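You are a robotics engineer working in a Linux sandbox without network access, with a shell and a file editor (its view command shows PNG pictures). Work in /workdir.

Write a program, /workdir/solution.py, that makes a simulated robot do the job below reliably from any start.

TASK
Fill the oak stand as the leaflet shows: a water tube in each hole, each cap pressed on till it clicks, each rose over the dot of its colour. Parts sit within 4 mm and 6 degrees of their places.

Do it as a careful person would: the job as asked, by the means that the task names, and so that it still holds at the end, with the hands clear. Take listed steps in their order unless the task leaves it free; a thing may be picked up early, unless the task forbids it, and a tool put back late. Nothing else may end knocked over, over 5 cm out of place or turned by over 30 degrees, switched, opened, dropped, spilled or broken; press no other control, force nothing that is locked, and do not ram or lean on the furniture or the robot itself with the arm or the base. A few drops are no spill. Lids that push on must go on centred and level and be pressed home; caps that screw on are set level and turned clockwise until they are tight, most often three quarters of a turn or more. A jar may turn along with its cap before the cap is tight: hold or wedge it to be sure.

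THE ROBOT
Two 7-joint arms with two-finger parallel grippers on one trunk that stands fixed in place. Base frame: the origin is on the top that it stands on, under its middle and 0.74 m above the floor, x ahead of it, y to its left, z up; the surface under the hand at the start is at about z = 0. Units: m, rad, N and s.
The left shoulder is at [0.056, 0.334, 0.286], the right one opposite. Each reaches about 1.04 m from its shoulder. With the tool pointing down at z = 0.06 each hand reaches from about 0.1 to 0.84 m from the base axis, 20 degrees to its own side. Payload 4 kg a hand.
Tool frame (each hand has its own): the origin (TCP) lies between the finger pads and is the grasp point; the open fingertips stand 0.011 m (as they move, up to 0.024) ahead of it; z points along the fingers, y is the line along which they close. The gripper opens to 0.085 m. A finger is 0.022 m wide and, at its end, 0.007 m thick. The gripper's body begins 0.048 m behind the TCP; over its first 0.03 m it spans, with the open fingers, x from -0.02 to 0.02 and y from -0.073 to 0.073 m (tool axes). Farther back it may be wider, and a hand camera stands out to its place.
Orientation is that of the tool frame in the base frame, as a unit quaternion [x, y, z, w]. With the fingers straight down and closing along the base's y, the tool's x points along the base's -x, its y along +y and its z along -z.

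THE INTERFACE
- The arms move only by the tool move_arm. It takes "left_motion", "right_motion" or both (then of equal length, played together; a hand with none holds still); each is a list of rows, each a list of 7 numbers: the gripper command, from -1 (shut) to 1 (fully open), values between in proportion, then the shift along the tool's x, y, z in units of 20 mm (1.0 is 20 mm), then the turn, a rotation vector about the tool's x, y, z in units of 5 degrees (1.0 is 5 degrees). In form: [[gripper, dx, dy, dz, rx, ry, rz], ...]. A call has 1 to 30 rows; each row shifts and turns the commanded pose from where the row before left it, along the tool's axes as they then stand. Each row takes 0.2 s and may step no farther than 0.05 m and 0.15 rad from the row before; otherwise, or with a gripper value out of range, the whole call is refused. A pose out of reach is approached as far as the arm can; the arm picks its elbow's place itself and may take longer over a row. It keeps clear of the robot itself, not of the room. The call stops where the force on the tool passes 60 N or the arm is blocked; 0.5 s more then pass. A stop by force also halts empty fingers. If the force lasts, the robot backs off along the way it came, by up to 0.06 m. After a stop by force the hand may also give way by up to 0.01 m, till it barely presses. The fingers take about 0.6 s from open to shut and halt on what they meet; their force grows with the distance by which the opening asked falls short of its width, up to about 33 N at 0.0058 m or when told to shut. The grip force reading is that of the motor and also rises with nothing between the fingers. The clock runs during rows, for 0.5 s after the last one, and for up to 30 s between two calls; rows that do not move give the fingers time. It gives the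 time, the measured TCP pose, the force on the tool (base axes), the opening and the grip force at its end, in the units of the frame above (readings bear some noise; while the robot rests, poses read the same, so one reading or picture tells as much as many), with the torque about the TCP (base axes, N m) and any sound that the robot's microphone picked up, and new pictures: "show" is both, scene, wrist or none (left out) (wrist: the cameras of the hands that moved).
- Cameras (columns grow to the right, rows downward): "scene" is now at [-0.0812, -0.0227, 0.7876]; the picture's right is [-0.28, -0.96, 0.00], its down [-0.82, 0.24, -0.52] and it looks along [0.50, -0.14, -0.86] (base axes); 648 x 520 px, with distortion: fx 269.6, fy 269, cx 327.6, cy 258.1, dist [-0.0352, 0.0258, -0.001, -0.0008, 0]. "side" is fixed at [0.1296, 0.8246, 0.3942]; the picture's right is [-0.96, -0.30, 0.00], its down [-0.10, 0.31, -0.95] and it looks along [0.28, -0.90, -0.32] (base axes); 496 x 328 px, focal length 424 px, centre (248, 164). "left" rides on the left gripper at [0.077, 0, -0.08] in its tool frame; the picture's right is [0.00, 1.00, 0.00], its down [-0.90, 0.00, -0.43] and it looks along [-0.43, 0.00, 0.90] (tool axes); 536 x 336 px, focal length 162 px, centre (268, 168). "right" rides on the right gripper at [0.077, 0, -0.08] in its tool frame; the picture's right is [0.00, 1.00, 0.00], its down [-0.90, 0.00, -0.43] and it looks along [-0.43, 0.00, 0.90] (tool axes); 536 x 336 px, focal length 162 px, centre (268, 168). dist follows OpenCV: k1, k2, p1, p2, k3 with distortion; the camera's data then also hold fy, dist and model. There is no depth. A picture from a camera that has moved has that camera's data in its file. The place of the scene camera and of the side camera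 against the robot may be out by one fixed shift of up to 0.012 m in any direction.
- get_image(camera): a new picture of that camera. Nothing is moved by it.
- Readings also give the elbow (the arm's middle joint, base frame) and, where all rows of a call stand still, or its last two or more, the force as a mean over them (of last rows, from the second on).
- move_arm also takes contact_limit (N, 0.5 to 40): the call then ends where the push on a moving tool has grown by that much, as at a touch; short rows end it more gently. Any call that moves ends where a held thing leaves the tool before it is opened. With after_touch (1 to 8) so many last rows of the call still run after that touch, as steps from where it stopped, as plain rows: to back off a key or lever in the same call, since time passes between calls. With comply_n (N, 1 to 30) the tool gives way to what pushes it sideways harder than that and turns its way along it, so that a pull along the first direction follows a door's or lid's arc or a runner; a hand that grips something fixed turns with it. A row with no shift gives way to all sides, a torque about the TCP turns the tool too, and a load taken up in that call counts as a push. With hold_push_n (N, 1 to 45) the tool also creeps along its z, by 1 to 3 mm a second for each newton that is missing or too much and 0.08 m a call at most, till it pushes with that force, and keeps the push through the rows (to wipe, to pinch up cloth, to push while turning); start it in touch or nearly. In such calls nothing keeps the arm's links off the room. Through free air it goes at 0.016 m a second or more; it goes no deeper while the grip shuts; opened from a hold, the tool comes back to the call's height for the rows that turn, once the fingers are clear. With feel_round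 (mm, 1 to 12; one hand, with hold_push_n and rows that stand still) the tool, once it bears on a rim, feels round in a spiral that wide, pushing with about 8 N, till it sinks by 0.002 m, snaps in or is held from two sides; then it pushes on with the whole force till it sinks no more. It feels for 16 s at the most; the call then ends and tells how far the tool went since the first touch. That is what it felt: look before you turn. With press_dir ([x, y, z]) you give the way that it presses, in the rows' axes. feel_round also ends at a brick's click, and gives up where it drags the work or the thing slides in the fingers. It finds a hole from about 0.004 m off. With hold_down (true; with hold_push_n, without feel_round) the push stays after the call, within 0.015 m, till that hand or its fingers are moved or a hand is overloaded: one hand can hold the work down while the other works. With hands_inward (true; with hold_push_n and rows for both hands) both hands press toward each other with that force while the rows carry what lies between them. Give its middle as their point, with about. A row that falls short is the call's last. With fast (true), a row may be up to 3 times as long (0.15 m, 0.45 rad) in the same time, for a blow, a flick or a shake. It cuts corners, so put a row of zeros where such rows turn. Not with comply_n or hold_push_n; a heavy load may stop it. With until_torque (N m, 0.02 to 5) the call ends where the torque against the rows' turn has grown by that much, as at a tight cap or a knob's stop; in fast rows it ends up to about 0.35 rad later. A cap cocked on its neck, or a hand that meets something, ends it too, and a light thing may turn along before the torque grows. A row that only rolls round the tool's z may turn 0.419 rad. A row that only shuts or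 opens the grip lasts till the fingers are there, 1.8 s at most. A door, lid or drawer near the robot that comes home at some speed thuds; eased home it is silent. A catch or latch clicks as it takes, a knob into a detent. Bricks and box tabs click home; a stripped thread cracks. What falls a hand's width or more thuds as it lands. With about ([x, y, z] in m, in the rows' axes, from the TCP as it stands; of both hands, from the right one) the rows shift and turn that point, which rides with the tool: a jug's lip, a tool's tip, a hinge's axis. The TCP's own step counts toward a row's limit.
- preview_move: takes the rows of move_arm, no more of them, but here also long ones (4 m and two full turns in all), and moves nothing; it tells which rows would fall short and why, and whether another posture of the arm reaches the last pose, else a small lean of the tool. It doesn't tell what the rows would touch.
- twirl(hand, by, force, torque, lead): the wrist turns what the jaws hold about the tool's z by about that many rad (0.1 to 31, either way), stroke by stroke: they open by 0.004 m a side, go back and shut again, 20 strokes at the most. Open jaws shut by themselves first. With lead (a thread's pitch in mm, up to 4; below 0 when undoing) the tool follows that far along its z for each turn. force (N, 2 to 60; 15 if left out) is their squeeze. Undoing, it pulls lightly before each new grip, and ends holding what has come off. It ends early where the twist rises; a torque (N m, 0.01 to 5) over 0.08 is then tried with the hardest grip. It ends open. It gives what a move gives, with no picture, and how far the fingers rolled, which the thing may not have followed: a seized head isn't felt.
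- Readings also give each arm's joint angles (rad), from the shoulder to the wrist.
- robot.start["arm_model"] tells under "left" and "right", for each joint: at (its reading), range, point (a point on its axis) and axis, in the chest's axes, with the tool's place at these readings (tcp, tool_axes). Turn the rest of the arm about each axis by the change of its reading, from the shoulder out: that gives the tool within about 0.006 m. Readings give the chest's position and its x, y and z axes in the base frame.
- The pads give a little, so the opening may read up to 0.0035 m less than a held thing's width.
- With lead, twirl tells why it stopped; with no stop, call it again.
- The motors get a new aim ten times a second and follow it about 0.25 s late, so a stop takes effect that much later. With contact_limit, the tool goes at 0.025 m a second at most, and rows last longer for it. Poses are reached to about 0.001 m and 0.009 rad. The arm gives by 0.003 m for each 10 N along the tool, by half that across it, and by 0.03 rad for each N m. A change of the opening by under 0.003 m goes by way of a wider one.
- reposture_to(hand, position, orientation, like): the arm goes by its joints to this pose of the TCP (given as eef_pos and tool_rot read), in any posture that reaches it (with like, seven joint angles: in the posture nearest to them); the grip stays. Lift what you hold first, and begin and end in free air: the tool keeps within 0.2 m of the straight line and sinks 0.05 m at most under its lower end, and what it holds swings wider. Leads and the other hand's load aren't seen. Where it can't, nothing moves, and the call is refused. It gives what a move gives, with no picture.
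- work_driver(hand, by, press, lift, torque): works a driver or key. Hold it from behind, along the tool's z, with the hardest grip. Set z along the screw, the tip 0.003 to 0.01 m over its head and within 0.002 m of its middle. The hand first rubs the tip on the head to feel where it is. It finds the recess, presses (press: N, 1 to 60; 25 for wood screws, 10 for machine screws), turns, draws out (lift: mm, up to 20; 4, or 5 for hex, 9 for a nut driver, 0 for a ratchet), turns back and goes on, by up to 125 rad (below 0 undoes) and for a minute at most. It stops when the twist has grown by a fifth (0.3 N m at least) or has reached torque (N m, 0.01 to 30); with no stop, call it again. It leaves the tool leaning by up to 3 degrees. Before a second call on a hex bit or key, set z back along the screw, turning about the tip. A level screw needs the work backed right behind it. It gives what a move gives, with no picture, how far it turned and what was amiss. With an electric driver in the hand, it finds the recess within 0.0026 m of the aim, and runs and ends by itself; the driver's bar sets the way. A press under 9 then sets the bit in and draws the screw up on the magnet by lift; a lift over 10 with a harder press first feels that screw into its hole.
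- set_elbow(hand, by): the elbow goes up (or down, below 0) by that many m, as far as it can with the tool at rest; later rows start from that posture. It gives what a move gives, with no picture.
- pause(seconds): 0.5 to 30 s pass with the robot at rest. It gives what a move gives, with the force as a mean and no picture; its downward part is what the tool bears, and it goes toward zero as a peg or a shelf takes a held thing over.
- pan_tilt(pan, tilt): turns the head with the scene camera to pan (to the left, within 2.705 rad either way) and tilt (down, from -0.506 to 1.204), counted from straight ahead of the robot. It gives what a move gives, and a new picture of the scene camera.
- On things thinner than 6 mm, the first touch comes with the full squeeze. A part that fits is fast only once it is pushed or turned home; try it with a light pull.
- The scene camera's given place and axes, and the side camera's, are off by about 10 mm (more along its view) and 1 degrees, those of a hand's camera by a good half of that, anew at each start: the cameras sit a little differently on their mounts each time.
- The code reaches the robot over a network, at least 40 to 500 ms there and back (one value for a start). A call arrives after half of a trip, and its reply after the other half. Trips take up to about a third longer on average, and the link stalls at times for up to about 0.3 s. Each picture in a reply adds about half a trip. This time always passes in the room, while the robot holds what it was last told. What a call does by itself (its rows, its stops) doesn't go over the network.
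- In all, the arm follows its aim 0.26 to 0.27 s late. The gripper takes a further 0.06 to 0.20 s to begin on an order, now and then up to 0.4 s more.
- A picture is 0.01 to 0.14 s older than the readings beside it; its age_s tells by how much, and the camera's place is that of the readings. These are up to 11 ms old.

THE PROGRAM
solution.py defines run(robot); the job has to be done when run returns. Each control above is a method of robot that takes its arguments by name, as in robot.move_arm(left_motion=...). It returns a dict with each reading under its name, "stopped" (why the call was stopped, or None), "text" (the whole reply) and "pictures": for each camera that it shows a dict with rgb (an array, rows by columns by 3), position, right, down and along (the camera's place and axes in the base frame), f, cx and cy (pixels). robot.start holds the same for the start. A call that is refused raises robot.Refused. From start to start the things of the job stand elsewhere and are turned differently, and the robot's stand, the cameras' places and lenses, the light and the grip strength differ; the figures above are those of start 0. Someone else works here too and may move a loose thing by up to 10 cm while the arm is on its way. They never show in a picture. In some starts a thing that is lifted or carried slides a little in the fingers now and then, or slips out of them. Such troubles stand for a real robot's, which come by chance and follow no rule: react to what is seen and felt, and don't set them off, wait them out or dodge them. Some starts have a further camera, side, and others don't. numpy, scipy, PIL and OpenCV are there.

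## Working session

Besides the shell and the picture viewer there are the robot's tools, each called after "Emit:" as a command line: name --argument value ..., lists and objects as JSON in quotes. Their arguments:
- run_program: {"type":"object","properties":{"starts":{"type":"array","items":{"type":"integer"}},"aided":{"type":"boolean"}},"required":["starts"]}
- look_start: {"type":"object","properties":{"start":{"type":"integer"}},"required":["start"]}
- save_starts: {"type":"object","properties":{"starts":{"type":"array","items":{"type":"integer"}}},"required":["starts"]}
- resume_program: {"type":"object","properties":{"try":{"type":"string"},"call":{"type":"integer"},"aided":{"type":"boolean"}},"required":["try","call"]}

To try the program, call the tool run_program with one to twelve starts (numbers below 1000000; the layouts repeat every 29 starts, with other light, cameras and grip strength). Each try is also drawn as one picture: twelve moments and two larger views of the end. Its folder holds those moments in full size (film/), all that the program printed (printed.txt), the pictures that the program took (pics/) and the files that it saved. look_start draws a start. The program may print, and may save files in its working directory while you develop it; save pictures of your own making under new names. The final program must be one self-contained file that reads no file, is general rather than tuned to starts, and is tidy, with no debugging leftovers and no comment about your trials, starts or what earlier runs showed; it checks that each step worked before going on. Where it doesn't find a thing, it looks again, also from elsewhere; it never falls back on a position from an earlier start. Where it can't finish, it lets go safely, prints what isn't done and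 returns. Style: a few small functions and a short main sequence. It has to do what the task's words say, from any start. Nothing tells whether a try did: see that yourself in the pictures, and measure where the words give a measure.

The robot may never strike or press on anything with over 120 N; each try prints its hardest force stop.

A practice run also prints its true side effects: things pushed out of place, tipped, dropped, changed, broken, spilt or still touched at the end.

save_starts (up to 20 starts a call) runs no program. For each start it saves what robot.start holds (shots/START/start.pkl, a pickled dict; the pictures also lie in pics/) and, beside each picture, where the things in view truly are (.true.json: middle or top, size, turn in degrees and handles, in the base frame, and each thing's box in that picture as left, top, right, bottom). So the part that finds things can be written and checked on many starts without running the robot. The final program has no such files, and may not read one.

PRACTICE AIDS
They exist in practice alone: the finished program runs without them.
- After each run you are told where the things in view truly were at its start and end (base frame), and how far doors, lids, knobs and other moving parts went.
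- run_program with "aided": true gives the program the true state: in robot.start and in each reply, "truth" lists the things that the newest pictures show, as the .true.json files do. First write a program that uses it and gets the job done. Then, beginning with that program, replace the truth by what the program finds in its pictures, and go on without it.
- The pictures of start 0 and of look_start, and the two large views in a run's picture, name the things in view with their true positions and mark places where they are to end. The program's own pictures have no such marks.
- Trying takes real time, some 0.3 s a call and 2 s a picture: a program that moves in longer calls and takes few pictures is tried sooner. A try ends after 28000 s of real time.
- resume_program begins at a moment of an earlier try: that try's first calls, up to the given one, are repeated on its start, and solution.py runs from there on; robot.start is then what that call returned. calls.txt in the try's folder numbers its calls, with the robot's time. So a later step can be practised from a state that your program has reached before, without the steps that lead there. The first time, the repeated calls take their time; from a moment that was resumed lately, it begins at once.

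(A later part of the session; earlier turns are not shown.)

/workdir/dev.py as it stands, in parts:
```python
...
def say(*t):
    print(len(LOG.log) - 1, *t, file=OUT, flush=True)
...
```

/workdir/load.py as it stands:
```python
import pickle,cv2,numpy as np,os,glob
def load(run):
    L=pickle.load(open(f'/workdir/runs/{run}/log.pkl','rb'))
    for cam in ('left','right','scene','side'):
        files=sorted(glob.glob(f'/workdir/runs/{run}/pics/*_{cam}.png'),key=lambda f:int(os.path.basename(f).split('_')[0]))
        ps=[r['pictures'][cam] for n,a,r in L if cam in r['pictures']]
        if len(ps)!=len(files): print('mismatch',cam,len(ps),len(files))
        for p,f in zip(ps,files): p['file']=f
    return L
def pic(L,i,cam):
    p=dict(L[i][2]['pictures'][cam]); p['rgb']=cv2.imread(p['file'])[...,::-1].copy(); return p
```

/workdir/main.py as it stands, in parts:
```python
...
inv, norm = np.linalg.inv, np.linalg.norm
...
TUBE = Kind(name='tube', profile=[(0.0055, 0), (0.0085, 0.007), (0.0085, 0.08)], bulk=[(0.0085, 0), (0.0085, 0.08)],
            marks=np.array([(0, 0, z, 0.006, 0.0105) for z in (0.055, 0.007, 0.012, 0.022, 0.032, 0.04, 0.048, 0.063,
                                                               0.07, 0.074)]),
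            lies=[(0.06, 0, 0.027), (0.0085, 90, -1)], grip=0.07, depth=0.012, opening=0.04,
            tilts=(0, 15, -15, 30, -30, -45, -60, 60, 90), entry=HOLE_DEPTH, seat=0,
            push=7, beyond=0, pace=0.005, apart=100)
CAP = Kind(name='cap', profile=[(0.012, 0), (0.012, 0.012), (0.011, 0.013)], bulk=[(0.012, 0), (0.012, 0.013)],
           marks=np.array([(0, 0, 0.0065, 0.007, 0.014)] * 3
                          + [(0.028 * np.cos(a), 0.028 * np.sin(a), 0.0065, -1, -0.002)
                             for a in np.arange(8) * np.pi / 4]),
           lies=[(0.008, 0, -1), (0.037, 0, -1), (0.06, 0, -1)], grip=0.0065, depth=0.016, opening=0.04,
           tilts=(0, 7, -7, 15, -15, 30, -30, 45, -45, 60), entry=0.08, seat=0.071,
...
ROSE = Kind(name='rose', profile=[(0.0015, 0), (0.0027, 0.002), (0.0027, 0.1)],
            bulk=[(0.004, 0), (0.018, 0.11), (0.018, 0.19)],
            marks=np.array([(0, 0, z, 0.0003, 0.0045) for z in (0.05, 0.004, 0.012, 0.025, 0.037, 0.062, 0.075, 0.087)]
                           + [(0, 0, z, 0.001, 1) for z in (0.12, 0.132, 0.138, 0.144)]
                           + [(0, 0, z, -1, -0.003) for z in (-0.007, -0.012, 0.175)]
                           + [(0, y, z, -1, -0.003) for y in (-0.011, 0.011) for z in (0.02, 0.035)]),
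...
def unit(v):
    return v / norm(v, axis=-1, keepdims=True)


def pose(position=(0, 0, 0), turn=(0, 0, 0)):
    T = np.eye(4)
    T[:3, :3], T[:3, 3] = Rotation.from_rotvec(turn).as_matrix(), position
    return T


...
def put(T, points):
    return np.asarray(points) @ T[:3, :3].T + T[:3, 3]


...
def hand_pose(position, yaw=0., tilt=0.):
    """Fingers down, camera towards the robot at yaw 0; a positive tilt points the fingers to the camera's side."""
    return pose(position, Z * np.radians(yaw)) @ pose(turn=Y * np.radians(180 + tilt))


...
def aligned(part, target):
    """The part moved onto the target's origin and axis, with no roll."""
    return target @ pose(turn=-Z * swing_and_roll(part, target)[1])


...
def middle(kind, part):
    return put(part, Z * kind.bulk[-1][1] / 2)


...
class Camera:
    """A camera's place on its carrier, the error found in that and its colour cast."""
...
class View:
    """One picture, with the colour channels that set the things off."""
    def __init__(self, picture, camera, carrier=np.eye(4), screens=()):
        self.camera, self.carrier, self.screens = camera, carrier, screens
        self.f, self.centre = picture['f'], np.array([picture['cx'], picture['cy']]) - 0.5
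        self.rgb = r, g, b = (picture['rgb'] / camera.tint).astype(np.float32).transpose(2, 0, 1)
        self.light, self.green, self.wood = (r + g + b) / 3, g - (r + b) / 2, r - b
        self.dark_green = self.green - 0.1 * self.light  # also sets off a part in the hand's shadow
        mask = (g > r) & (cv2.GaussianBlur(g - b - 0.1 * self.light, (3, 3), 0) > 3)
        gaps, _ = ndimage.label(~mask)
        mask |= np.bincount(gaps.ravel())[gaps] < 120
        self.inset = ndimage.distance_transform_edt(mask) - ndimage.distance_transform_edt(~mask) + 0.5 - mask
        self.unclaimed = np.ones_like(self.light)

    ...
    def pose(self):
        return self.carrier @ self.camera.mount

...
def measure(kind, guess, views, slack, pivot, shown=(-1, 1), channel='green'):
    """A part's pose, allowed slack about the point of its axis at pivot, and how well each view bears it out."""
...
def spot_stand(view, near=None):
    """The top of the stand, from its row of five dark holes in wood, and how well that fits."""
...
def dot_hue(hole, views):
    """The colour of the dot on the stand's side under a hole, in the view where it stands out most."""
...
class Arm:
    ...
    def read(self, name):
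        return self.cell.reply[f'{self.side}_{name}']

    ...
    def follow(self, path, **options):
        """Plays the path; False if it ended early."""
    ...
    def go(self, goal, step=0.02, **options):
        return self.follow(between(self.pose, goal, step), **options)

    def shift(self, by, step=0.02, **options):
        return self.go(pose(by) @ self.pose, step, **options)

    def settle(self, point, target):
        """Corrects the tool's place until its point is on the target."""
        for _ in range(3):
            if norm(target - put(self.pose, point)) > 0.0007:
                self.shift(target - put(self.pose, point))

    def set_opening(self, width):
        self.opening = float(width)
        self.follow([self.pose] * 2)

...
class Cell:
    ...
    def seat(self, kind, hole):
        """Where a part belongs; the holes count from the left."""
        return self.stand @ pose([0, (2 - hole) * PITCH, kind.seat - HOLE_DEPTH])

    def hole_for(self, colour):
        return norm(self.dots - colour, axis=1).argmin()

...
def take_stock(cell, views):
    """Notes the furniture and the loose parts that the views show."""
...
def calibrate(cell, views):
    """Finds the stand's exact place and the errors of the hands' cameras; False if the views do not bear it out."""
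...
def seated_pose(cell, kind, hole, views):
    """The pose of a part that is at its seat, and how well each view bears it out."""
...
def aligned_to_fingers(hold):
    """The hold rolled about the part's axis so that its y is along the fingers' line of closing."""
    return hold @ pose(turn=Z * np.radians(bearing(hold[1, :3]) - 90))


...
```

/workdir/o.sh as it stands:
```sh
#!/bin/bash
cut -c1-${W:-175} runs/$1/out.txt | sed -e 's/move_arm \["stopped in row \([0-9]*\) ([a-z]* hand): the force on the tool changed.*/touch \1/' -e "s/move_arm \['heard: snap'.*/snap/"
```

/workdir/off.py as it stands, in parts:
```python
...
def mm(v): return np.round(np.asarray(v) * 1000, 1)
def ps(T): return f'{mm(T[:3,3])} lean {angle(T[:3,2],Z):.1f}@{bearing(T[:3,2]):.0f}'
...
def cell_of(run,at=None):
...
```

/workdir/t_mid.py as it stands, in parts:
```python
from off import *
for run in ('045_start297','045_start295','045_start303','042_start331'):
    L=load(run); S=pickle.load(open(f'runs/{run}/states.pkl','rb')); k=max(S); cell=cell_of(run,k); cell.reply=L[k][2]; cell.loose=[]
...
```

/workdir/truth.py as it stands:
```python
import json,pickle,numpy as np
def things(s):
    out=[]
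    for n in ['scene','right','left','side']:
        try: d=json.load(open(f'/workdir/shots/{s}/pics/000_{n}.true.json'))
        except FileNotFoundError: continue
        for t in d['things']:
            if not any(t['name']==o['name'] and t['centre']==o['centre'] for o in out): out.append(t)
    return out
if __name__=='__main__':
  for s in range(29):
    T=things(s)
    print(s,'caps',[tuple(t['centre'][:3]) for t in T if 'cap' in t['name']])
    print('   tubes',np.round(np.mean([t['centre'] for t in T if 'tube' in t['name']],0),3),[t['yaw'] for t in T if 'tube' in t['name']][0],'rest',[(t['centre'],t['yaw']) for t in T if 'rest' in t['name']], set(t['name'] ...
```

View /workdir/runs/057_start409/film.png

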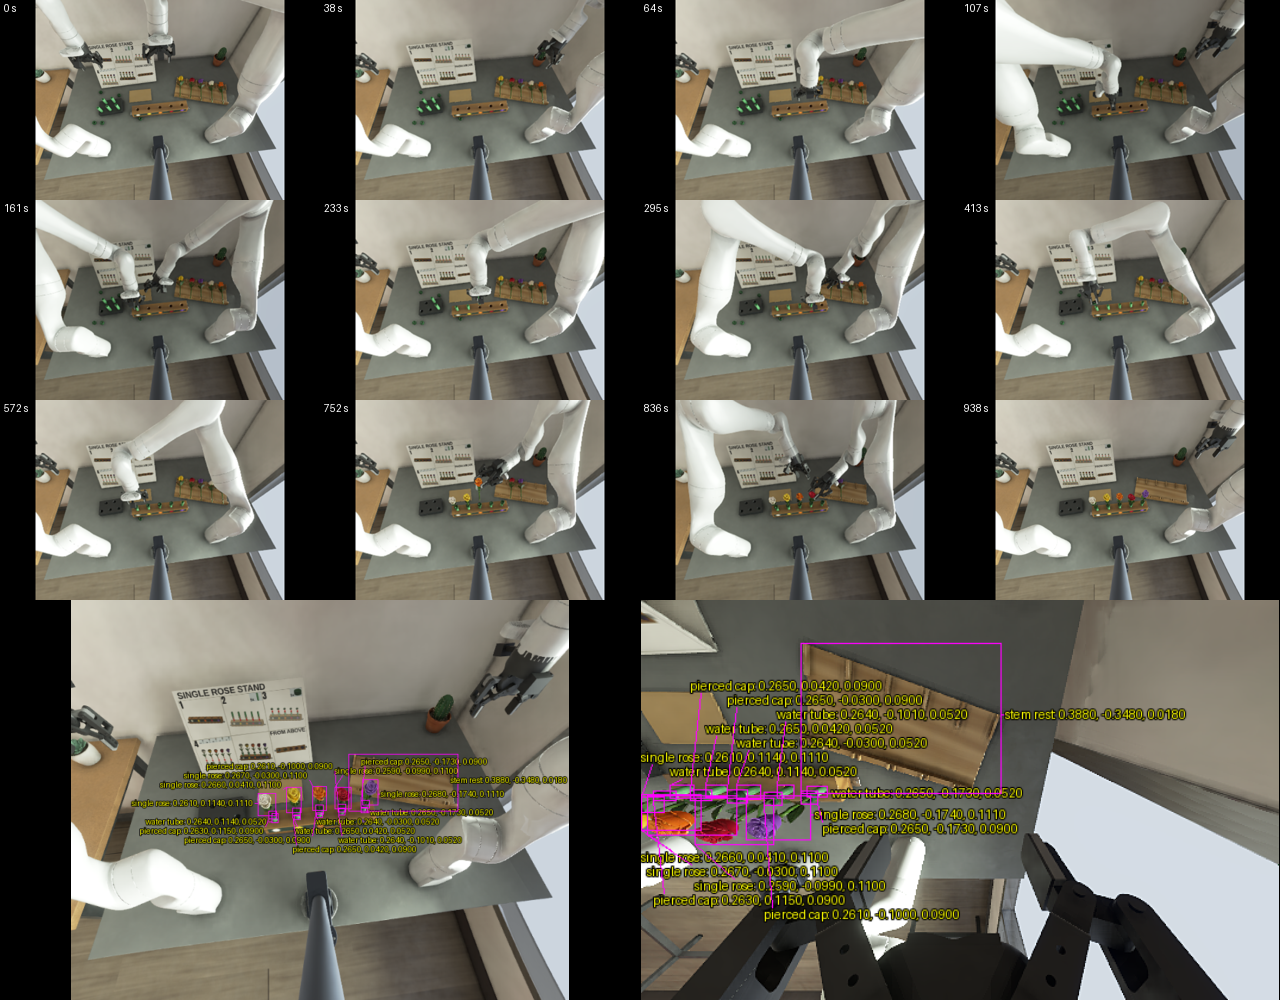

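```bash
cd /workdir; ls runs/057_start409/pics | grep png | tail -45 | tr '\n' ' '; cat tile.py; cat lean.py | head -60; cat x6.py; cat mk.py; cat runs/057_start409/pics/596_left.json
```

```text
426_left.png 429_right.png 430_left.png 432_right.png 433_left.png 438_right.png 441_right.png 453_right.png 454_left.png 462_left.png 466_right.png 467_left.png 469_right.png 470_left.png 475_right.png 478_right.png 490_right.png 491_left.png 498_left.png 501_right.png 502_left.png 504_right.png 505_left.png 511_right.png 514_right.png 524_right.png 525_left.png 531_left.png 535_right.png 536_left.png 543_right.png 544_left.png 551_right.png 552_left.png 560_right.png 561_left.png 567_right.png 570_right.png 581_right.png 582_left.png 588_left.png 591_right.png 592_left.png 595_right.png 596_left.png import sys,cv2,numpy as np
out=sys.argv[1]; s=float(sys.argv[2]); cols=int(sys.argv[3]); ims=[]
for p in sys.argv[4:]:
    crop=None
    if '@' in p: p,c=p.split('@'); crop=list(map(int,c.split(',')))
    im=cv2.imread(p)
    if crop: im=im[crop[1]:crop[3],crop[0]:crop[2]]
    im=cv2.resize(im,None,fx=s,fy=s,interpolation=cv2.INTER_CUBIC if s>=1 else cv2.INTER_AREA)
    cv2.putText(im,p.split('/')[-1][:-4],(3,14),0,0.5,(0,0,255),1); ims.append(im)
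H=max(i.shape[0] for i in ims);W=max(i.shape[1] for i in ims)
ims=[cv2.copyMakeBorder(i,0,H-i.shape[0],0,W-i.shape[1],0) for i in ims]
while len(ims)%cols: ims.append(ims[0]*0)
cv2.imwrite(out,np.vstack([np.hstack(ims[i:i+cols]) for i in range(0,len(ims),cols)]))
from off import *
import sys
for run in sys.argv[1:]:
    L=pickle.load(open(f'runs/{run}/log.pkl','rb')); cell=cell_of(run)
    for hole in range(5):
        c=put(cell.seat(ROSE,hole),Z*0.095); last=None
        for i,(n,a,r) in enumerate(L):
            ts=[t for t in r.get('truth') or [] if 'single' in t['name'] and norm(t['centre']-c)<0.02]
            if ts:
                t=ts[0]; s=(mm(t['centre']-c).round().tolist(),t['tilt'])
                if s!=last: print(run,hole,i,'t=%.0f'%r.get('time',0),mm(t['centre']-c),t['tilt'],'open',mm(r.get('left_opening',0)),mm(r.get('right_opening',0)),{k:v for k,v in t.items() if k in('yaw','size')})
                last=s
TIPS = {0: 0.0145, 1: -0.021}
_release = release
def release(arm, kind, hole, hold):
    _release(arm, kind, hole, hold)
    if kind is ROSE and hole in TIPS:
        by = arm.pose[:3, 1] * TIPS.pop(hole)
        arm.shift(by, 0.003); arm.shift(-by, 0.003); say('TIPPED')
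import argparse,pickle,base64
p=argparse.ArgumentParser(); p.add_argument('--resume',nargs=2); p.add_argument('--max',type=int,default=3); p.add_argument('--stop',type=int,default=0); p.add_argument('--extra'); a=p.parse_args()
res=None
if a.resume: res=base64.b64encode(pickle.dumps(pickle.load(open(f'runs/{a.resume[0]}/states.pkl','rb'))[int(a.resume[1])])).decode()
s=open('main.py').read()+open('dev.py').read()+f'\nMAX_SETBACKS={a.max}\nSTOP_AT={a.stop}\nRESUME={res!r}\n'+(open(a.extra).read() if a.extra else '')
compile(s,'solution.py','exec'); open('solution.py','w').write(s)
{"position": [0.4333, -0.1268, 0.2411], "right": [-0.8364, -0.2288, 0.4981], "down": [-0.0318, 0.9274, 0.3726], "along": [-0.5472, 0.2958, -0.783], "f": 161.6, "cx": 268.0, "cy": 168.0, "age_s": 0.052}
```

```bash
cd /workdir; P=runs/057_start409/pics; python3 tile.py v/a.png 1 3 $P/524_right.png $P/525_left.png $P/531_left.png $P/535_right.png $P/536_left.png $P/543_right.png $P/544_left.png $P/551_right.png $P/552_left.png $P/560_right.png $P/561_left.png $P/596_left.png; cat off.py; cat offs.py; cat dev.py
```

```text
from main import *
from load import *
from truth import things
import time,pickle
np.set_printoptions(precision=2,suppress=True,linewidth=190)
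def mm(v): return np.round(np.asarray(v) * 1000, 1)
def ps(T): return f'{mm(T[:3,3])} lean {angle(T[:3,2],Z):.1f}@{bearing(T[:3,2]):.0f}'
KINDS={k.name:k for k in STEPS}
NAMES={'tube': 'water', 'cap': 'cap', 'rose': 'single'}
def truth_near(L,i,kind,T):
    c=put(T,Z*kind.bulk[-1][1]/2)
    for n,a,r in L[i:max(i-3,0):-1]:
        ts=[t for t in r.get('truth') or [] if NAMES[kind.name] in t['name']]
        if ts:
            t=min(ts,key=lambda t:norm(t['centre']-c)); return f"err {mm(c-t['centre'])} true tilt {t['tilt']}"
def cell_of(run,at=None):
    S=pickle.load(open(f'/workdir/runs/{run}/states.pkl','rb')); st=S[max([k for k in S if k<=at] or [min(S)]) if at is not None else min(S)]
    cell=Cell.__new__(Cell)
    cell.stand, cell.dots, cell.furniture, cell.filled = st['stand'], st['dots'], st['furniture'], list(st['filled'])
    cell.loose = [(KINDS[k], p, c) for k, p, c in st['loose']]
    for side, d in st['arms'].items():
        a = Arm.__new__(Arm); vars(a).update(d); a.cell, a.load = cell, []
        a.camera = Camera.__new__(Camera); vars(a.camera).update(d['camera']); setattr(cell, side, a)
    cell.arms = cell.left, cell.right; cell.attempt=st.get('attempt',0); cell.tried=[]; cell.vain=[]
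    return cell
def view_at(cell,L,i):
    r=L[i][2]; side=[s for s in r['pictures'] if s in ('left','right')][0]; cell.reply=r; arm=getattr(cell,side)
    v=View(pic(L,i,side),arm.camera,arm.pose,arm.boxes()+arm.other.boxes()); v.file=r['pictures'][side]['file']; v.i=i; v.side=side
    return v
def looks(L,lo,hi): return [i for i in range(max(lo,1),min(hi+1,len(L))) if L[i][2].get('pictures')]
def draw(v,shapes,scale=4,half=60,centre=None):
    im=cv2.resize(cv2.imread(v.file),None,fx=scale,fy=scale,interpolation=cv2.INTER_CUBIC)
    for pts,col in shapes:
        mix,_=outline(v,pts); P=mix@pts
        for p,s in zip(v.project(P),v.sees(P)): cv2.circle(im,tuple(np.rint((p+0.5)*scale).astype(int)),1,col if s else (255,0,0),-1)
    c=np.rint((v.project(shapes[0][0].mean(0) if centre is None else centre)+0.5)*scale).astype(int); h=half*scale
    im=cv2.copyMakeBorder(im,h,h,h,h,0); c=np.clip(c,0,[536*scale,336*scale])
    im=im[c[1]:c[1]+2*h,c[0]:c[0]+2*h].copy(); cv2.putText(im,f'{v.i} {v.side}',(3,14),0,0.5,(0,0,255),1); return im
def sheet(ims,cols,out='v/a.png'):
    ims=list(ims)
    while len(ims)%cols: ims.append(ims[0]*0)
    cv2.imwrite(out,np.vstack([np.hstack(ims[i:i+cols]) for i in range(0,len(ims),cols)]))

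_mouth = mouth_of
RND = np.random.default_rng(1)
def mouth_of(cell, kind, hole, views):
    off = 0.0028 * heading(RND.uniform(0, 360)); say('  offset', mm(off))
    return pose(off) @ _mouth(cell, kind, hole, views)


class Logged:
    def __init__(self, robot):
        self.robot, self.start, self.Refused, self.log = robot, robot.start, robot.Refused, []
        self.keep('start', {}, robot.start)
    def keep(self, name, args, reply):
        r = dict(reply)
        r['pictures'] = {c: {k: v for k, v in p.items() if k != 'rgb'} for c, p in reply.get('pictures', {}).items()}
        self.log.append((name, args, r))
    def __getattr__(self, name):
        def call(**args):
            try: reply = getattr(self.robot, name)(**args)
            except self.Refused as e:
                say('REFUSED', name, str(e)[:200]); raise
            self.keep(name, args, reply)
            if name != 'preview_move':
                extra = [l[:260] for l in reply['text'].split('\n') if not l.startswith(('left_', 'right_', 'chest', 'head', 'time', 'pictures', 'left joints', 'right joints'))]
                if extra: say('    .', name, extra)
            return reply
        return call

def say(*t):
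    print(len(LOG.log) - 1, *t, file=OUT, flush=True)
def mm(v): return np.round(np.asarray(v) * 1000, 1)
def ps(T): return f'{mm(T[:3,3])} lean {angle(T[:3,2],Z):.1f}@{bearing(T[:3,2]):.0f}'
def truth_near(kind, T):
    c = put(T, Z * kind.bulk[-1][1] / 2)
    for n, a, r in LOG.log[:-4:-1]:
        ts = [t for t in r.get('truth') or [] if {'tube': 'water', 'cap': 'cap', 'rose': 'single'}[kind.name] in t['name']]
        if ts:
            t = min(ts, key=lambda t: norm(t['centre'] - c))
            return f"err {mm(c - t['centre'])} true tilt {t['tilt']}"
    return ''
def spy(name, after):
    f = globals()[name]
    def g(*a, **k):
        r = f(*a, **k); after(r, *a, **k); return r
    globals()[name] = g
spy('measure', lambda r, kind, guess, views, slack, pivot, *a: say('  measure', kind.name, ps(r[0]), 'moved', mm((inv(guess) @ r[0] @ pose(Z * pivot))[:3, 3] - Z * pivot), 'turned %.1f' % angle(guess[:3, 2], r[0][:3, 2]), r[1].round(2), truth_near(kind, r[0])))
MEAS = []
spy('measure', lambda r, kind, guess, views, slack, pivot, shown=(-1, 1), channel=None: MEAS.append((kind.name, guess, [v.i for v in views], slack, pivot, shown, r)))
_look = Arm.look
def _look2(self, *a):
    v = _look(self, *a); v.i = len(LOG.log) - 1; return v
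Arm.look = _look2
spy('fit', lambda r, *a, **k: say('CALIB', r[1].round(2), [(mm((inv(c.given) @ c.mount)[:3, 3]), np.degrees(turn_of(inv(c.given) @ c.mount)).round(2)) for c in k['cameras']]) if k.get('cameras') else None)
spy('seated_pose', lambda r, cell, kind, hole, views: say('  seated', kind.name, mm(put(r[0], Z * min(kind.bulk[-1][1], 0.095)) - put(cell.seat(kind, hole), Z * min(kind.bulk[-1][1], 0.095))), r[1].round(2), truth_near(kind, r[0])))
spy('approach', lambda r, cell, kind, part, hole: say('PICK', kind.name, hole, r[0].side, r[1:], ps(part), 't=%.0f' % cell.reply['time']))
spy('pick', lambda r, *a: say('  picked', mm(r[0].read('opening')), r[0].read('grip_force')))
spy('carry', lambda r, arm, *a: say('  carried', mm(arm.pose[:3, 3]), 'cam', round(bearing(arm.pose[:3, 0])), mm(arm.read('opening')), arm.read('grip_force'), np.round(arm.read('joint angles'), 1)))
spy('watch', lambda r, arm, point, sides, *a: say('  watch', r, arm.side, round(bearing((arm.pose @ arm.camera.mount)[:3, 3] - point)), 'wanted', np.round(sides), 'dist', mm(norm((arm.pose @ arm.camera.mount)[:3, 3] - point)), 'tilt', round(angle(arm.pose[:3, 2], -Z)), np.round(arm.read('joint angles'), 1)))
spy('push_in', lambda r, arm, kind, hold, mouth: say('  push', r, 'foot', mm(put(arm.pose, hold[:3, 3]) - mouth[:3, 3]), 'F', arm.read('force')))
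spy('is_seated', lambda r, cell, kind, hole, views: say('  is_seated', r, truth_near(kind, cell.seat(kind, hole))))
spy('take_stock', lambda r, cell, views: len(cell.dots) and say('STOCK', len(views), *[f'{k.name[0]}{np.rint(middle(k, p) * 1000).astype(int).tolist()}' + ('L' if p[2, 2] < 0.7 and k is not ROSE else '') + (f'{norm(cell.dots - c, axis=1).argmin()}/{norm(cell.dots - c, axis=1).min():.2f}' if c is not None else '') for k, p, c in cell.loose]))
spy('get_bearings', lambda r, cell: say('STAND', ps(cell.stand), cell.dots.astype(float).round(2).tolist()))
spy('hollowness', lambda r, *a: say('  hollow %.2f' % r))
spy('look_again', lambda r, cell, kind, part, views: say('  look_again', ps(r), truth_near(kind, r)) if r[2, 2] < 0.7 and kind is not ROSE else None)
spy('close_on', lambda r, arm, kind, hole, *a, **k: kind is ROSE and say('  closed', mm(arm.opening), mm(arm.read('opening')), arm.read('grip_force')))
spy('recount', lambda r, cell, hole: say('RECOUNT', cell.filled))
spy('lay_aside', lambda r, *a: say('  set_down', ps(r)))
_init = Setback.__init__
class Enough(BaseException): pass
SETBACKS = []
def _setback(self, *a):
    say('SETBACK', *a); _init(self, *a); SETBACKS.append(a)
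    if len(SETBACKS) > MAX_SETBACKS: raise Enough()
Setback.__init__ = _setback

KINDS = {k.name: k for k in STEPS}
STATES = {}
def snapshot(cell):
    STATES[len(LOG.log) - 1] = dict(stand=cell.stand, dots=cell.dots, furniture=list(cell.furniture), filled=list(cell.filled), strength=cell.strength, attempt=cell.attempt,
        loose=[(k.name, p, c) for k, p, c in cell.loose],
        arms={a.side: dict({k: v for k, v in vars(a).items() if k not in ('cell', 'camera', 'load')}, camera=dict(vars(a.camera))) for a in cell.arms})
def restore(robot, st):
    cell = Cell.__new__(Cell)
    cell.robot, cell.reply = robot, robot.start
    cell.stand, cell.dots, cell.furniture, cell.filled = st['stand'], st['dots'], st['furniture'], list(st['filled'])
    cell.loose = [(KINDS[k], p, c) for k, p, c in st['loose']]; cell.strength = st.get('strength', 36); cell.clicked = False; cell.tried = []; cell.vain = []; cell.attempt = st.get('attempt', 0)
    for side, d in st['arms'].items():
        a = Arm.__new__(Arm); vars(a).update(d); a.cell, a.load = cell, []
        a.camera = Camera.__new__(Camera); vars(a.camera).update(d['camera']); setattr(cell, side, a)
    cell.arms = cell.left, cell.right
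    return cell
_fill = fill
def fill(cell, kind, hole):
    snapshot(cell); say('STATE', cell.filled, 't=%.0f' % cell.reply['time'], 'cpu %.0f' % __import__('time').process_time())
    if STOP_AT and sum(cell.filled) >= STOP_AT: raise Enough()
    return _fill(cell, kind, hole)

_run = run
def run(robot):
    import pickle, base64
    global LOG, OUT
    np.set_printoptions(suppress=True, linewidth=200)
    OUT = open('out.txt', 'w')
    LOG = Logged(robot)
    try:
        if 'experiment' in globals():
            experiment(restore(LOG, pickle.loads(base64.b64decode(RESUME))) if RESUME else Cell(LOG))
        elif RESUME:
            cell = restore(LOG, pickle.loads(base64.b64decode(RESUME)))
            work(cell)
            for arm in cell.arms: arm.park()
        else:
            _run(LOG)
    except Enough:
        print('stopped early')
    finally:
        pickle.dump(LOG.log, open('log.pkl', 'wb')); pickle.dump(STATES, open('states.pkl', 'wb')); pickle.dump(MEAS, open('meas.pkl', 'wb'))
spy('rake', lambda r, cell, kind, part: say('RAKE', ps(part), truth_near(kind, part)))
```

View /workdir/v/a.png

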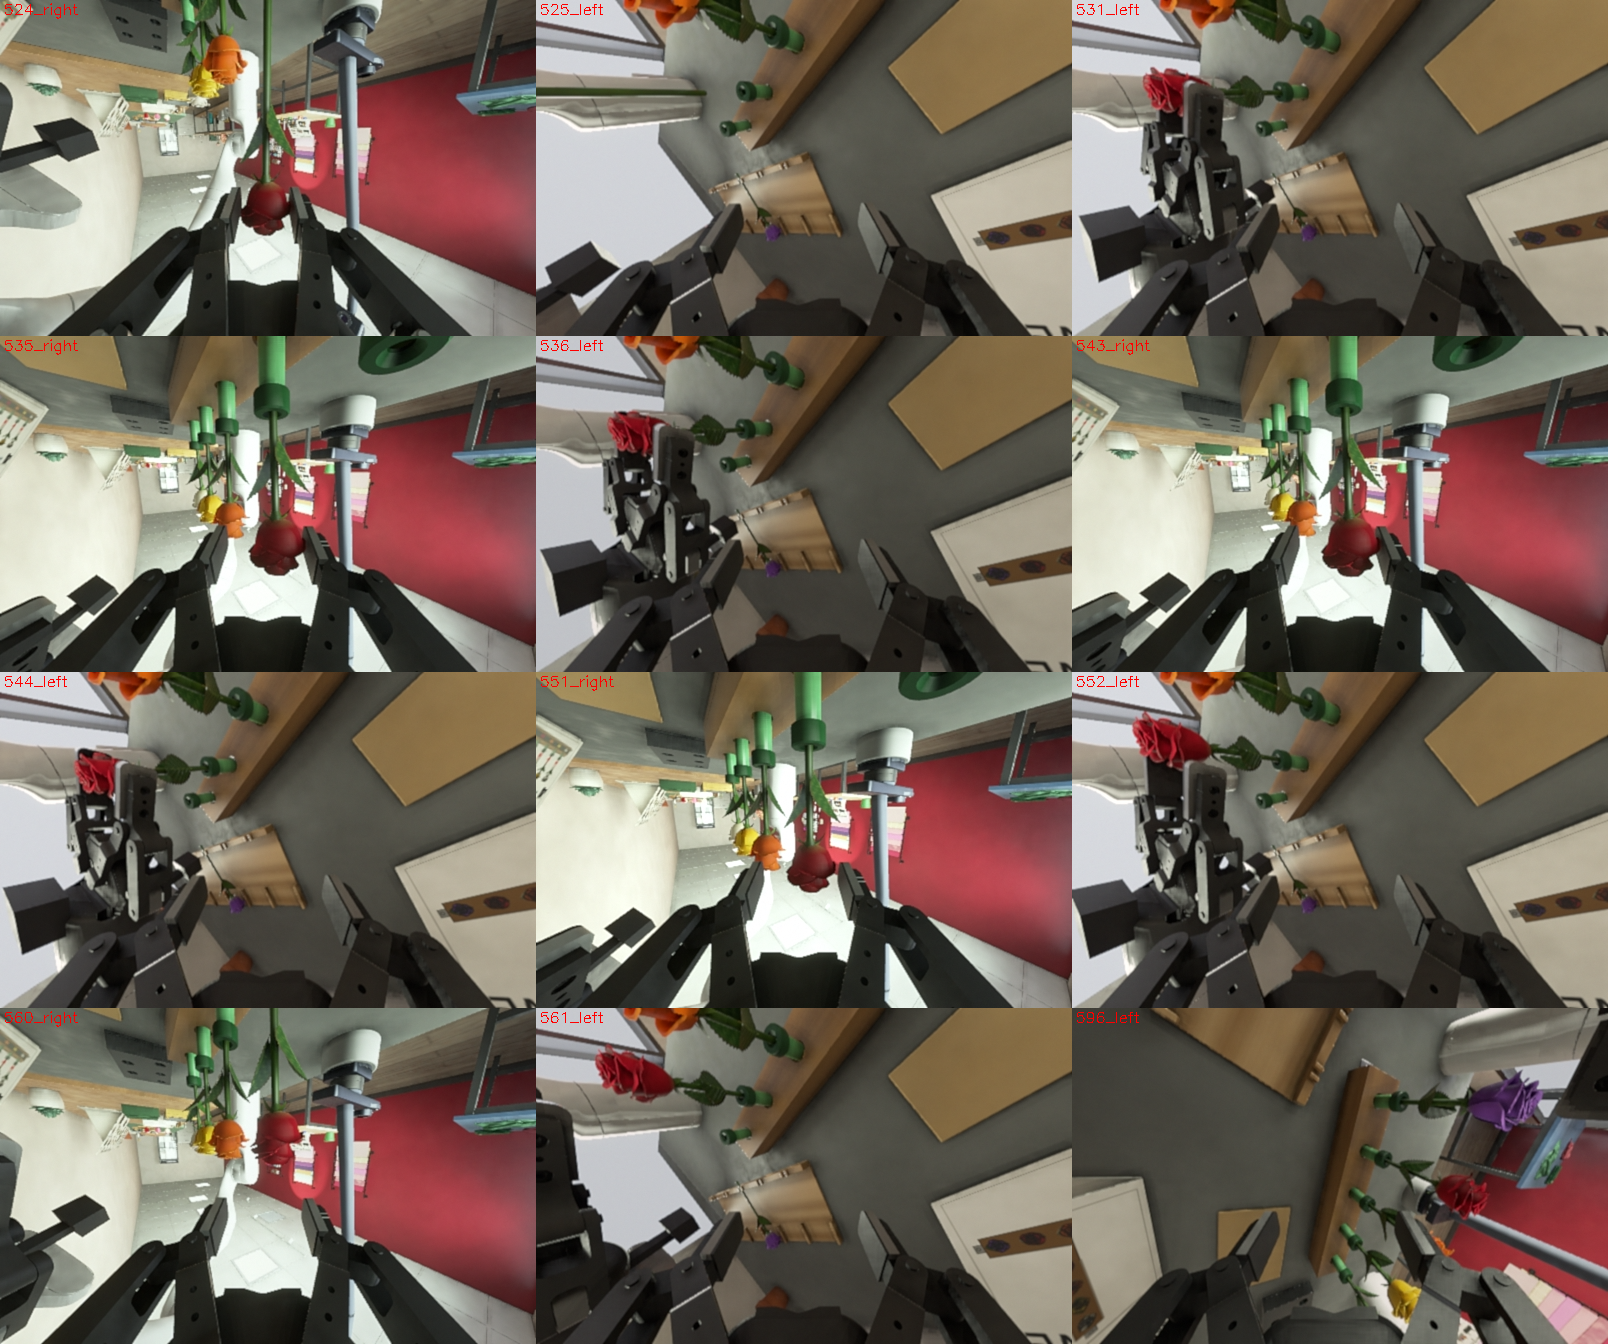

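```bash
cd /workdir; cat truth.py; cat load.py; ls runs/057_start409/pics | grep png | head -24 | tr '\n' ' '; cat > rb.py <<'EOF'
"""rebuild a cell state from the pictures of a clean run"""
from off import *
import json,glob,sys,os
from PIL import Image
def picture(p):
    d=json.load(open(p[:-4]+'.json')); d['rgb']=np.array(Image.open(p).convert('RGB')); return d
def cam_pose(d):
    axes=np.column_stack([d['right'],d['down'],d['along']]); return pose(d['position'],Rotation.from_matrix(axes).as_rotvec())
def files(run): return sorted([f for f in glob.glob(f'/workdir/runs/{run}/pics/*.png') if 'left' in f or 'right' in f])
def vw(cell,run,n):
    f=[f for f in files(run) if int(os.path.basename(f).split('_')[0])==n][0]; return vf(cell,f)
def vf(cell,f):
    side=f.split('_')[-1][:-4]; d=picture(f); cam=getattr(cell,side).camera
    carrier=cam_pose(d)@inv(cam.given)
    v=View(d,cam,carrier,[]); v.file=f; v.i=os.path.basename(f)[:3]; v.side=side; return v
def rebuild(run,guess):
    cell=cell_of('045_start297'); F=[f for f in files(run) if not os.path.basename(f).startswith('000')]
    for a in cell.arms:
        f=[f for f in files(run) if a.side in f][0]; d=picture(f); given=a.camera.given
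        a.camera=Camera(d,cam_pose(d)@inv(given))
    views=[vf(cell,f) for f in F[:18]]
    cell.stand,_=max((spot_stand(v,pose(guess)) for v in views[:6]),key=lambda x:x[1])
    print('calib',calibrate(cell,views),ps(cell.stand))
    cell.filled=[0]*5; cell.attempt=0
    cell.dots=np.array([dot_hue(cell.seat(TUBE,h),views) for h in range(5)])
    take_stock(cell,views[:6]); return cell
def state(cell):
    return dict(stand=cell.stand, dots=cell.dots, furniture=list(cell.furniture), filled=list(cell.filled), strength=33, attempt=0,
        loose=[(k.name, p, c) for k, p, c in cell.loose],
        arms={a.side: dict({k: v for k, v in vars(a).items() if k not in ('cell', 'camera', 'load')}, camera=dict(vars(a.camera))) for a in cell.arms})
if __name__=='__main__':
    run='057_start409'; cell=rebuild(run,[0.265,-0.03,0.052])
    print([(k.name,mm(middle(k,p))) for k,p,c in cell.loose if k is ROSE])
    cell.loose=[l for l in cell.loose if l[0] is ROSE and cell.hole_for(l[2])==4]; cell.filled=[3,3,3,2,2]
    views=[vw(cell,run,n) for n in (524,525)]
    hand=views[0].carrier
    for tilt in (-90,-105,-75):
        hold=inv(hand_pose(Z*ROSE.grip,0,tilt)@pose(-Z*ROSE.depth))
        part,sh=measure(ROSE,hand@aligned_to_fingers(hold),views,(0.004,0.002,0.004,0.15,0.2,0),ROSE.grip,(-1,0.095),'dark_green')
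        h=inv(hand)@part; print(tilt,ps(part),sh,'head in hand',mm(put(h,Z*ROSE.grip)))
        if tilt==-90: st=state(cell); st['hold']=h
    pickle.dump({480:st},open(f'runs/{run}/states.pkl','wb'))
    for h,pair in ((3,(535,536)),(3,(543,544)),(3,(551,552)),(3,(560,561)),(0,(429,430)),(1,(466,467)),(2,(501,502)),(4,(591,592))):
        vs=[vw(cell,run,n) for n in pair]; cap,sh=seated_pose(cell,CAP,h,vs)
        print(pair,mm(middle(CAP,cap)-middle(CAP,cell.seat(CAP,h))),sh,'hand',mm(put(vs[0].carrier,Z*0.011)-cell.seat(ROSE,h)[:3,3]), vs[0].carrier[:3,2])
EOF
python3 rb.py
```

```text
import json,pickle,numpy as np
def things(s):
    out=[]
    for n in ['scene','right','left','side']:
        try: d=json.load(open(f'/workdir/shots/{s}/pics/000_{n}.true.json'))
        except FileNotFoundError: continue
        for t in d['things']:
            if not any(t['name']==o['name'] and t['centre']==o['centre'] for o in out): out.append(t)
    return out
if __name__=='__main__':
  for s in range(29):
    T=things(s)
    print(s,'caps',[tuple(t['centre'][:3]) for t in T if 'cap' in t['name']])
    print('   tubes',np.round(np.mean([t['centre'] for t in T if 'tube' in t['name']],0),3),[t['yaw'] for t in T if 'tube' in t['name']][0],'rest',[(t['centre'],t['yaw']) for t in T if 'rest' in t['name']], set(t['name'] for t in T)-{'water tube','single rose','pierced cap','stem rest'})
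import pickle,cv2,numpy as np,os,glob
def load(run):
    L=pickle.load(open(f'/workdir/runs/{run}/log.pkl','rb'))
    for cam in ('left','right','scene','side'):
        files=sorted(glob.glob(f'/workdir/runs/{run}/pics/*_{cam}.png'),key=lambda f:int(os.path.basename(f).split('_')[0]))
        ps=[r['pictures'][cam] for n,a,r in L if cam in r['pictures']]
        if len(ps)!=len(files): print('mismatch',cam,len(ps),len(files))
        for p,f in zip(ps,files): p['file']=f
    return L
def pic(L,i,cam):
    p=dict(L[i][2]['pictures'][cam]); p['rgb']=cv2.imread(p['file'])[...,::-1].copy(); return p
000_left.png 000_right.png 000_scene.png 000_side.png 011_left.png 014_left.png 018_left.png 024_right.png 028_right.png 032_right.png 036_right.png 040_right.png 043_right.png 047_right.png 051_right.png 054_right.png 062_left.png 065_left.png 069_left.png 073_left.png 076_left.png 080_left.png 085_left.png 088_left.png calib True [264.8 -30.9  52. ] lean 0.0@0
[('rose', array([ 428.9, -201.8,   26.3])), ('rose', array([ 333.2, -487.4,   26.3])), ('rose', array([ 398.2, -277.4,   26.3])), ('rose', array([ 380.7, -344.9,   26.3])), ('rose', array([ 355.7, -417.4,   26.3]))]
-90 [ 262.3 -105.9  139.3] lean 1.5@67 [1.   0.96] head in hand [ 2.   1.1 14.7]
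-105 [ 262.3 -105.9  139.3] lean 1.5@67 [1.   0.97] head in hand [ 2.   1.1 14.7]
-75 [ 262.3 -105.9  139.3] lean 1.5@67 [1.   0.95] head in hand [ 2.   1.1 14.7]
(535, 536) [-1.4 -3.8  0.2] [0.92 0.71] hand [  2.   -0.3 171.5] [-0.56  0.79 -0.26]
(543, 544) [ 0.2 -4.6 -0.2] [0.92 0.82] hand [  2.5  -0.3 172.9] [-0.56  0.79 -0.26]
(551, 552) [-4.5  1.3 -0.3] [0.92 0.68] hand [  3.3   0.1 175.4] [-0.56  0.79 -0.26]
(560, 561) [-3.6  2.1 -1.2] [0.   0.93] hand [  2.2  -0.6 228. ] [-0.56  0.79 -0.26]
(429, 430) [-5.4 -0.1 -0.4] [0.93 0.72] hand [  1.   -0.8 170.8] [-0.7   0.71 -0.01]
(466, 467) [-1.9 -1.4 -0.7] [0.94 0.93] hand [  2.   -1.6 169.8] [-0.64  0.77 -0.01]
(501, 502) [-1.7 -0.3 -0.5] [0.92 0.93] hand [  1.2  -1.8 170.4] [-0.57  0.82 -0.  ]
(591, 592) [-0.2  0.9 -1. ] [0.52 0.85] hand [  2.7  -2.6 169.1] [-0.34  0.94 -0.01]
```

```bash
cd /workdir; cat > x8.py <<'EOF'
def tell(cell, what, hole=3):
    a = cell.right; a.follow([a.pose], show='both')
    c = cell.seat(TUBE, hole)[:3, 3]
    ts = [t for t in cell.reply.get('truth') or [] if norm((np.array(t['centre']) - c)[:2]) < 0.025 and 'stand' not in t['name']]
    say(what, 'F', a.read('force'), 'open', mm(a.read('opening')), a.read('grip_force'), 'tcp', mm(a.pose[:3, 3] - c))
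    for t in ts: say('      ', t['name'], mm(np.array(t['centre']) - c), {k: v for k, v in t.items() if k not in ('name', 'centre', 'box')})
def experiment(cell):
    import pickle, base64
    hold = pickle.loads(base64.b64decode(RESUME))['hold']
    arm = cell.right; arm.opening = 0.0406 - 0.0058 * 10 / 33
    arm.opening = WIDTH
    arm.load = [(ROSE, hold)]
    tell(cell, 'pushed')
    seat = cell.seat(ROSE, 3)
    upright = aligned(arm.pose @ hold, pose(Z * (put(arm.pose, hold[:3, 3])[2] - seat[2, 3])) @ seat)
    say('foot', mm(put(arm.pose, hold[:3, 3]) - seat[:3, 3]))
    arm.go(upright @ inv(hold), 0.004)
    arm.settle(put(hold, Z * ROSE.grip), put(upright, Z * ROSE.grip))
    tell(cell, 'upright')
    arm.set_opening(0.06)
    tell(cell, 'open')
    tell(cell, 'open2')
WIDTH = 0.0367
EOF
python3 mk.py --resume 057_start409 480 --extra x8.py; cat runs/057_start409/pics/531_left.json
```

```text
{"position": [0.3874, 0.0148, 0.2445], "right": [0.6094, 0.6117, -0.5043], "down": [0.7926, -0.4835, 0.3715], "along": [-0.0165, -0.6262, -0.7795], "f": 161.6, "cx": 268.0, "cy": 168.0, "age_s": 0.032}
```

Emit:
resume_program --try "057_start409" --call 480 --aided true

```text
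start 409: the program ran to its end; ended at 840 s after 6 calls; force stops 0; side effects: none; picture: runs/058_start409/film.png
truly, at the start (base frame, m): water tube middle [0.291, 0.354, 0.045], turned -86.0 degrees; single rose middle [0.359, -0.416, 0.027], turned -107.0 degrees; water tube middle [0.295, 0.298, 0.045], turned -86.0 degrees; single rose middle [0.427, -0.2, 0.026], turned -101.0 degrees; water tube middle [0.299, 0.242, 0.045], turned -86.0 degrees; single rose middle [0.337, -0.487, 0.027], turned -106.0 degrees; water tube middle [0.349, 0.33, 0.045], turned -86.0 degrees; single rose middle [0.403, -0.277, 0.027], turned -109.0 degrees; water tube middle [0.353, 0.274, 0.045], turned -86.0 degrees; single rose middle [0.381, -0.346, 0.029], turned -104.0 degrees; pierced cap middle [0.218, 0.352, 0.007], turned 115.0 degrees; pierced cap middle [0.225, 0.403, 0.007], turned -134.0 degrees; pierced cap middle [0.46, 0.391, 0.007], turned 19.0 degrees; pierced cap middle [0.417, 0.254, 0.007], turned 46.0 degrees; pierced cap middle [0.219, 0.104, 0.007], turned -29.0 degrees; leaflet middle [0.602, 0.185, 0.133], turned -88.0 degrees
truly, at the end (base frame, m): water tube middle [0.264, 0.114, 0.052], turned -40.0 degrees; single rose middle [0.261, 0.114, 0.111], turned 41.0 degrees; water tube middle [0.264, -0.03, 0.052], turned -57.0 degrees; single rose middle [0.266, 0.041, 0.11], turned 4.0 degrees; water tube middle [0.264, -0.173, 0.052], turned -85.0 degrees; single rose middle [0.267, -0.03, 0.11], turned 27.0 degrees; water tube middle [0.265, 0.042, 0.052], turned -131.0 degrees; single rose middle [0.264, -0.103, 0.11], turned 53.0 degrees; water tube middle [0.265, -0.101, 0.052], turned -132.0 degrees; single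 rose middle [0.381, -0.346, 0.029], turned -104.0 degrees; pierced cap middle [0.265, -0.03, 0.09], turned 148.0 degrees; pierced cap middle [0.263, 0.115, 0.09], turned -74.0 degrees; pierced cap middle [0.265, 0.042, 0.09], turned 65.0 degrees; pierced cap middle [0.265, -0.101, 0.09], turned 44.0 degrees; pierced cap middle [0.264, -0.173, 0.09], turned -24.0 degrees; cork mat middle [0.4, 0.1, 0.002], turned -90.0 degrees
```

```bash
cd /workdir; cp main.py solution.py; W=260 ./o.sh 058_start409; ls runs/058_start409/pics
```

```text
1 pushed F [0.1, 0.2, -0.3] open 39.9 8.2 tcp [ 10.3  -9.  176. ]
1        single rose [  2.    0.9 100. ] {'size': [0.048, 0.034, 0.191], 'yaw': 53.0, 'tilt': 0, 'foot_top_z': [0.016, 0.207]}
1        water tube [ 1.   0.9 40. ] {'size': [0.017, 0.017, 0.08], 'yaw': -131.0, 'tilt': 1, 'foot_top_z': [0.012, 0.092]}
1        pierced cap [ 1.   1.9 78. ] {'size': [0.024, 0.024, 0.013], 'yaw': 45.0, 'tilt': 1, 'foot_top_z': [0.083, 0.096]}
1 foot [ 0.3 -0.5  0.3]
3 upright F [-0.3, 0.3, -0.3] open 39.9 7.6 tcp [  9.3 -10.7 175.7]
3        single rose [  2.   -0.1 100. ] {'size': [0.048, 0.034, 0.191], 'yaw': 53.0, 'tilt': 1, 'foot_top_z': [0.016, 0.207]}
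3        water tube [ 1.   1.9 40. ] {'size': [0.017, 0.017, 0.08], 'yaw': -132.0, 'tilt': 0, 'foot_top_z': [0.012, 0.092]}
3        pierced cap [ 1.   1.9 78. ] {'size': [0.024, 0.024, 0.013], 'yaw': 44.0, 'tilt': 0, 'foot_top_z': [0.083, 0.096]}
5 open F [-0.3, -1.2, -0.1] open 59.8 0.0 tcp [  9.3 -10.7 175.7]
5        single rose [ 0.  -0.1 98. ] {'size': [0.048, 0.034, 0.191], 'yaw': 53.0, 'tilt': 2, 'foot_top_z': [0.014, 0.207]}
5        water tube [ 1.   1.9 40. ] {'size': [0.017, 0.017, 0.08], 'yaw': -132.0, 'tilt': 0, 'foot_top_z': [0.012, 0.092]}
5        pierced cap [ 1.   1.9 78. ] {'size': [0.024, 0.024, 0.013], 'yaw': 44.0, 'tilt': 0, 'foot_top_z': [0.083, 0.096]}
6 open2 F [0.1, 0.0, -0.2] open 59.8 0.1 tcp [  9.3 -10.6 175.7]
6        single rose [ 0.  -0.1 98. ] {'size': [0.048, 0.034, 0.191], 'yaw': 53.0, 'tilt': 2, 'foot_top_z': [0.014, 0.207]}
6        water tube [ 1.   1.9 40. ] {'size': [0.017, 0.017, 0.08], 'yaw': -132.0, 'tilt': 0, 'foot_top_z': [0.012, 0.092]}
6        pierced cap [ 1.   1.9 78. ] {'size': [0.024, 0.024, 0.013], 'yaw': 44.0, 'tilt': 0, 'foot_top_z': [0.083, 0.096]}
532_right.json
532_right.png
532_scene.json
532_scene.png
534_right.json
534_right.png
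534_scene.json
534_scene.png
536_right.json
536_right.png
536_scene.json
536_scene.png
537_right.json
537_right.png
537_scene.json
537_scene.png
```

```bash
cd /workdir; cat > x8.py <<'EOF'
def tell(cell, what, hole=3):
    a = cell.right; a.follow([a.pose], show='wrist')
    c = np.array([0.2648, -0.1014, 0])
    ts = {t['name'].split()[-1]: t for t in cell.reply.get('truth') or [] if norm((np.array(t['centre']) - c)[:2]) < 0.025 and 'stand' not in t['name']}
    say(what, 'tcp', mm(a.pose[:3, 3] - c), *[f"{n} {mm(np.array(t['centre']) - c)} {t['tilt']}" for n, t in sorted(ts.items())])
    return (np.array(ts['cap']['centre']) - c) * [1, 1, 0]
def stand_up(arm, hold):
    seat = arm.cell.seat(ROSE, 3)
    upright = aligned(arm.pose @ hold, pose(Z * (put(arm.pose, hold[:3, 3])[2] - seat[2, 3])) @ seat)
    arm.go(upright @ inv(hold), 0.004)
    arm.settle(put(hold, Z * ROSE.grip), put(upright, Z * ROSE.grip))
def experiment(cell):
    import pickle, base64
    hold = pickle.loads(base64.b64decode(RESUME))['hold']
    arm = cell.right; arm.opening = WIDTH
    stand_up(arm, hold); arm.set_opening(0.06)
    off = tell(cell, 'first')
    base = pose(-Z * 0.002) @ arm.pose
    for variant in 'ABC' * 6:
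        to_head = unit(off + 1e-9) * min(2.5 * norm(off), 0.012)
        arm.go(pose(to_head) @ base, 0.004)
        arm.set_opening(ROSE.opening); arm.set_opening(WIDTH); f = arm.read('grip_force')
        arm.shift(Z * 0.002 - to_head, 0.004)
        stand_up(arm, hold)
        if variant in 'BC':
            arm.shift(-Z * 0.002, 0.001)
        if variant == 'C':
            for w in (0.0035, 0.007, 0.0105, 0.014):
                arm.set_opening(WIDTH + w)
        arm.set_opening(0.06)
        off = tell(cell, f'{variant} grip {f}')
WIDTH = 0.0385
EOF
python3 mk.py --resume 057_start409 480 --extra x8.py
```

```text
(no output)
```

Emit:
resume_program --try "057_start409" --call 480 --aided true

```text
start 409: the program ran to its end; ended at 1035 s after 174 calls; force stops 0; side effects: none; picture: runs/059_start409/film.png
truly, at the start (base frame, m): water tube middle [0.291, 0.354, 0.045], turned -86.0 degrees; single rose middle [0.359, -0.416, 0.027], turned -107.0 degrees; water tube middle [0.295, 0.298, 0.045], turned -86.0 degrees; single rose middle [0.427, -0.2, 0.026], turned -101.0 degrees; water tube middle [0.299, 0.242, 0.045], turned -86.0 degrees; single rose middle [0.337, -0.487, 0.027], turned -106.0 degrees; water tube middle [0.349, 0.33, 0.045], turned -86.0 degrees; single rose middle [0.403, -0.277, 0.027], turned -109.0 degrees; water tube middle [0.353, 0.274, 0.045], turned -86.0 degrees; single rose middle [0.381, -0.346, 0.029], turned -104.0 degrees; pierced cap middle [0.218, 0.352, 0.007], turned 115.0 degrees; pierced cap middle [0.225, 0.403, 0.007], turned -134.0 degrees; pierced cap middle [0.46, 0.391, 0.007], turned 19.0 degrees; pierced cap middle [0.417, 0.254, 0.007], turned 46.0 degrees; pierced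 cap middle [0.219, 0.104, 0.007], turned -29.0 degrees; leaflet middle [0.602, 0.185, 0.133], turned -88.0 degrees
truly, at the end (base frame, m): water tube middle [0.264, 0.114, 0.052], turned -40.0 degrees; single rose middle [0.261, 0.114, 0.111], turned 41.0 degrees; water tube middle [0.264, -0.03, 0.052], turned -57.0 degrees; single rose middle [0.266, 0.041, 0.11], turned 4.0 degrees; water tube middle [0.264, -0.173, 0.052], turned -85.0 degrees; single rose middle [0.267, -0.03, 0.11], turned 27.0 degrees; water tube middle [0.265, 0.042, 0.052], turned -131.0 degrees; single rose middle [0.266, -0.104, 0.11], turned 46.0 degrees; water tube middle [0.266, -0.102, 0.052], turned -135.0 degrees; single rose middle [0.381, -0.346, 0.029], turned -104.0 degrees; pierced cap middle [0.265, -0.03, 0.09], turned 148.0 degrees; pierced cap middle [0.263, 0.115, 0.09], turned -74.0 degrees; pierced cap middle [0.265, 0.042, 0.09], turned 65.0 degrees; pierced cap middle [0.266, -0.102, 0.09], turned 41.0 degrees; pierced cap middle [0.264, -0.173, 0.09], turned -24.0 degrees; cork mat middle [0.4, 0.1, 0.002], turned -90.0 degrees
```

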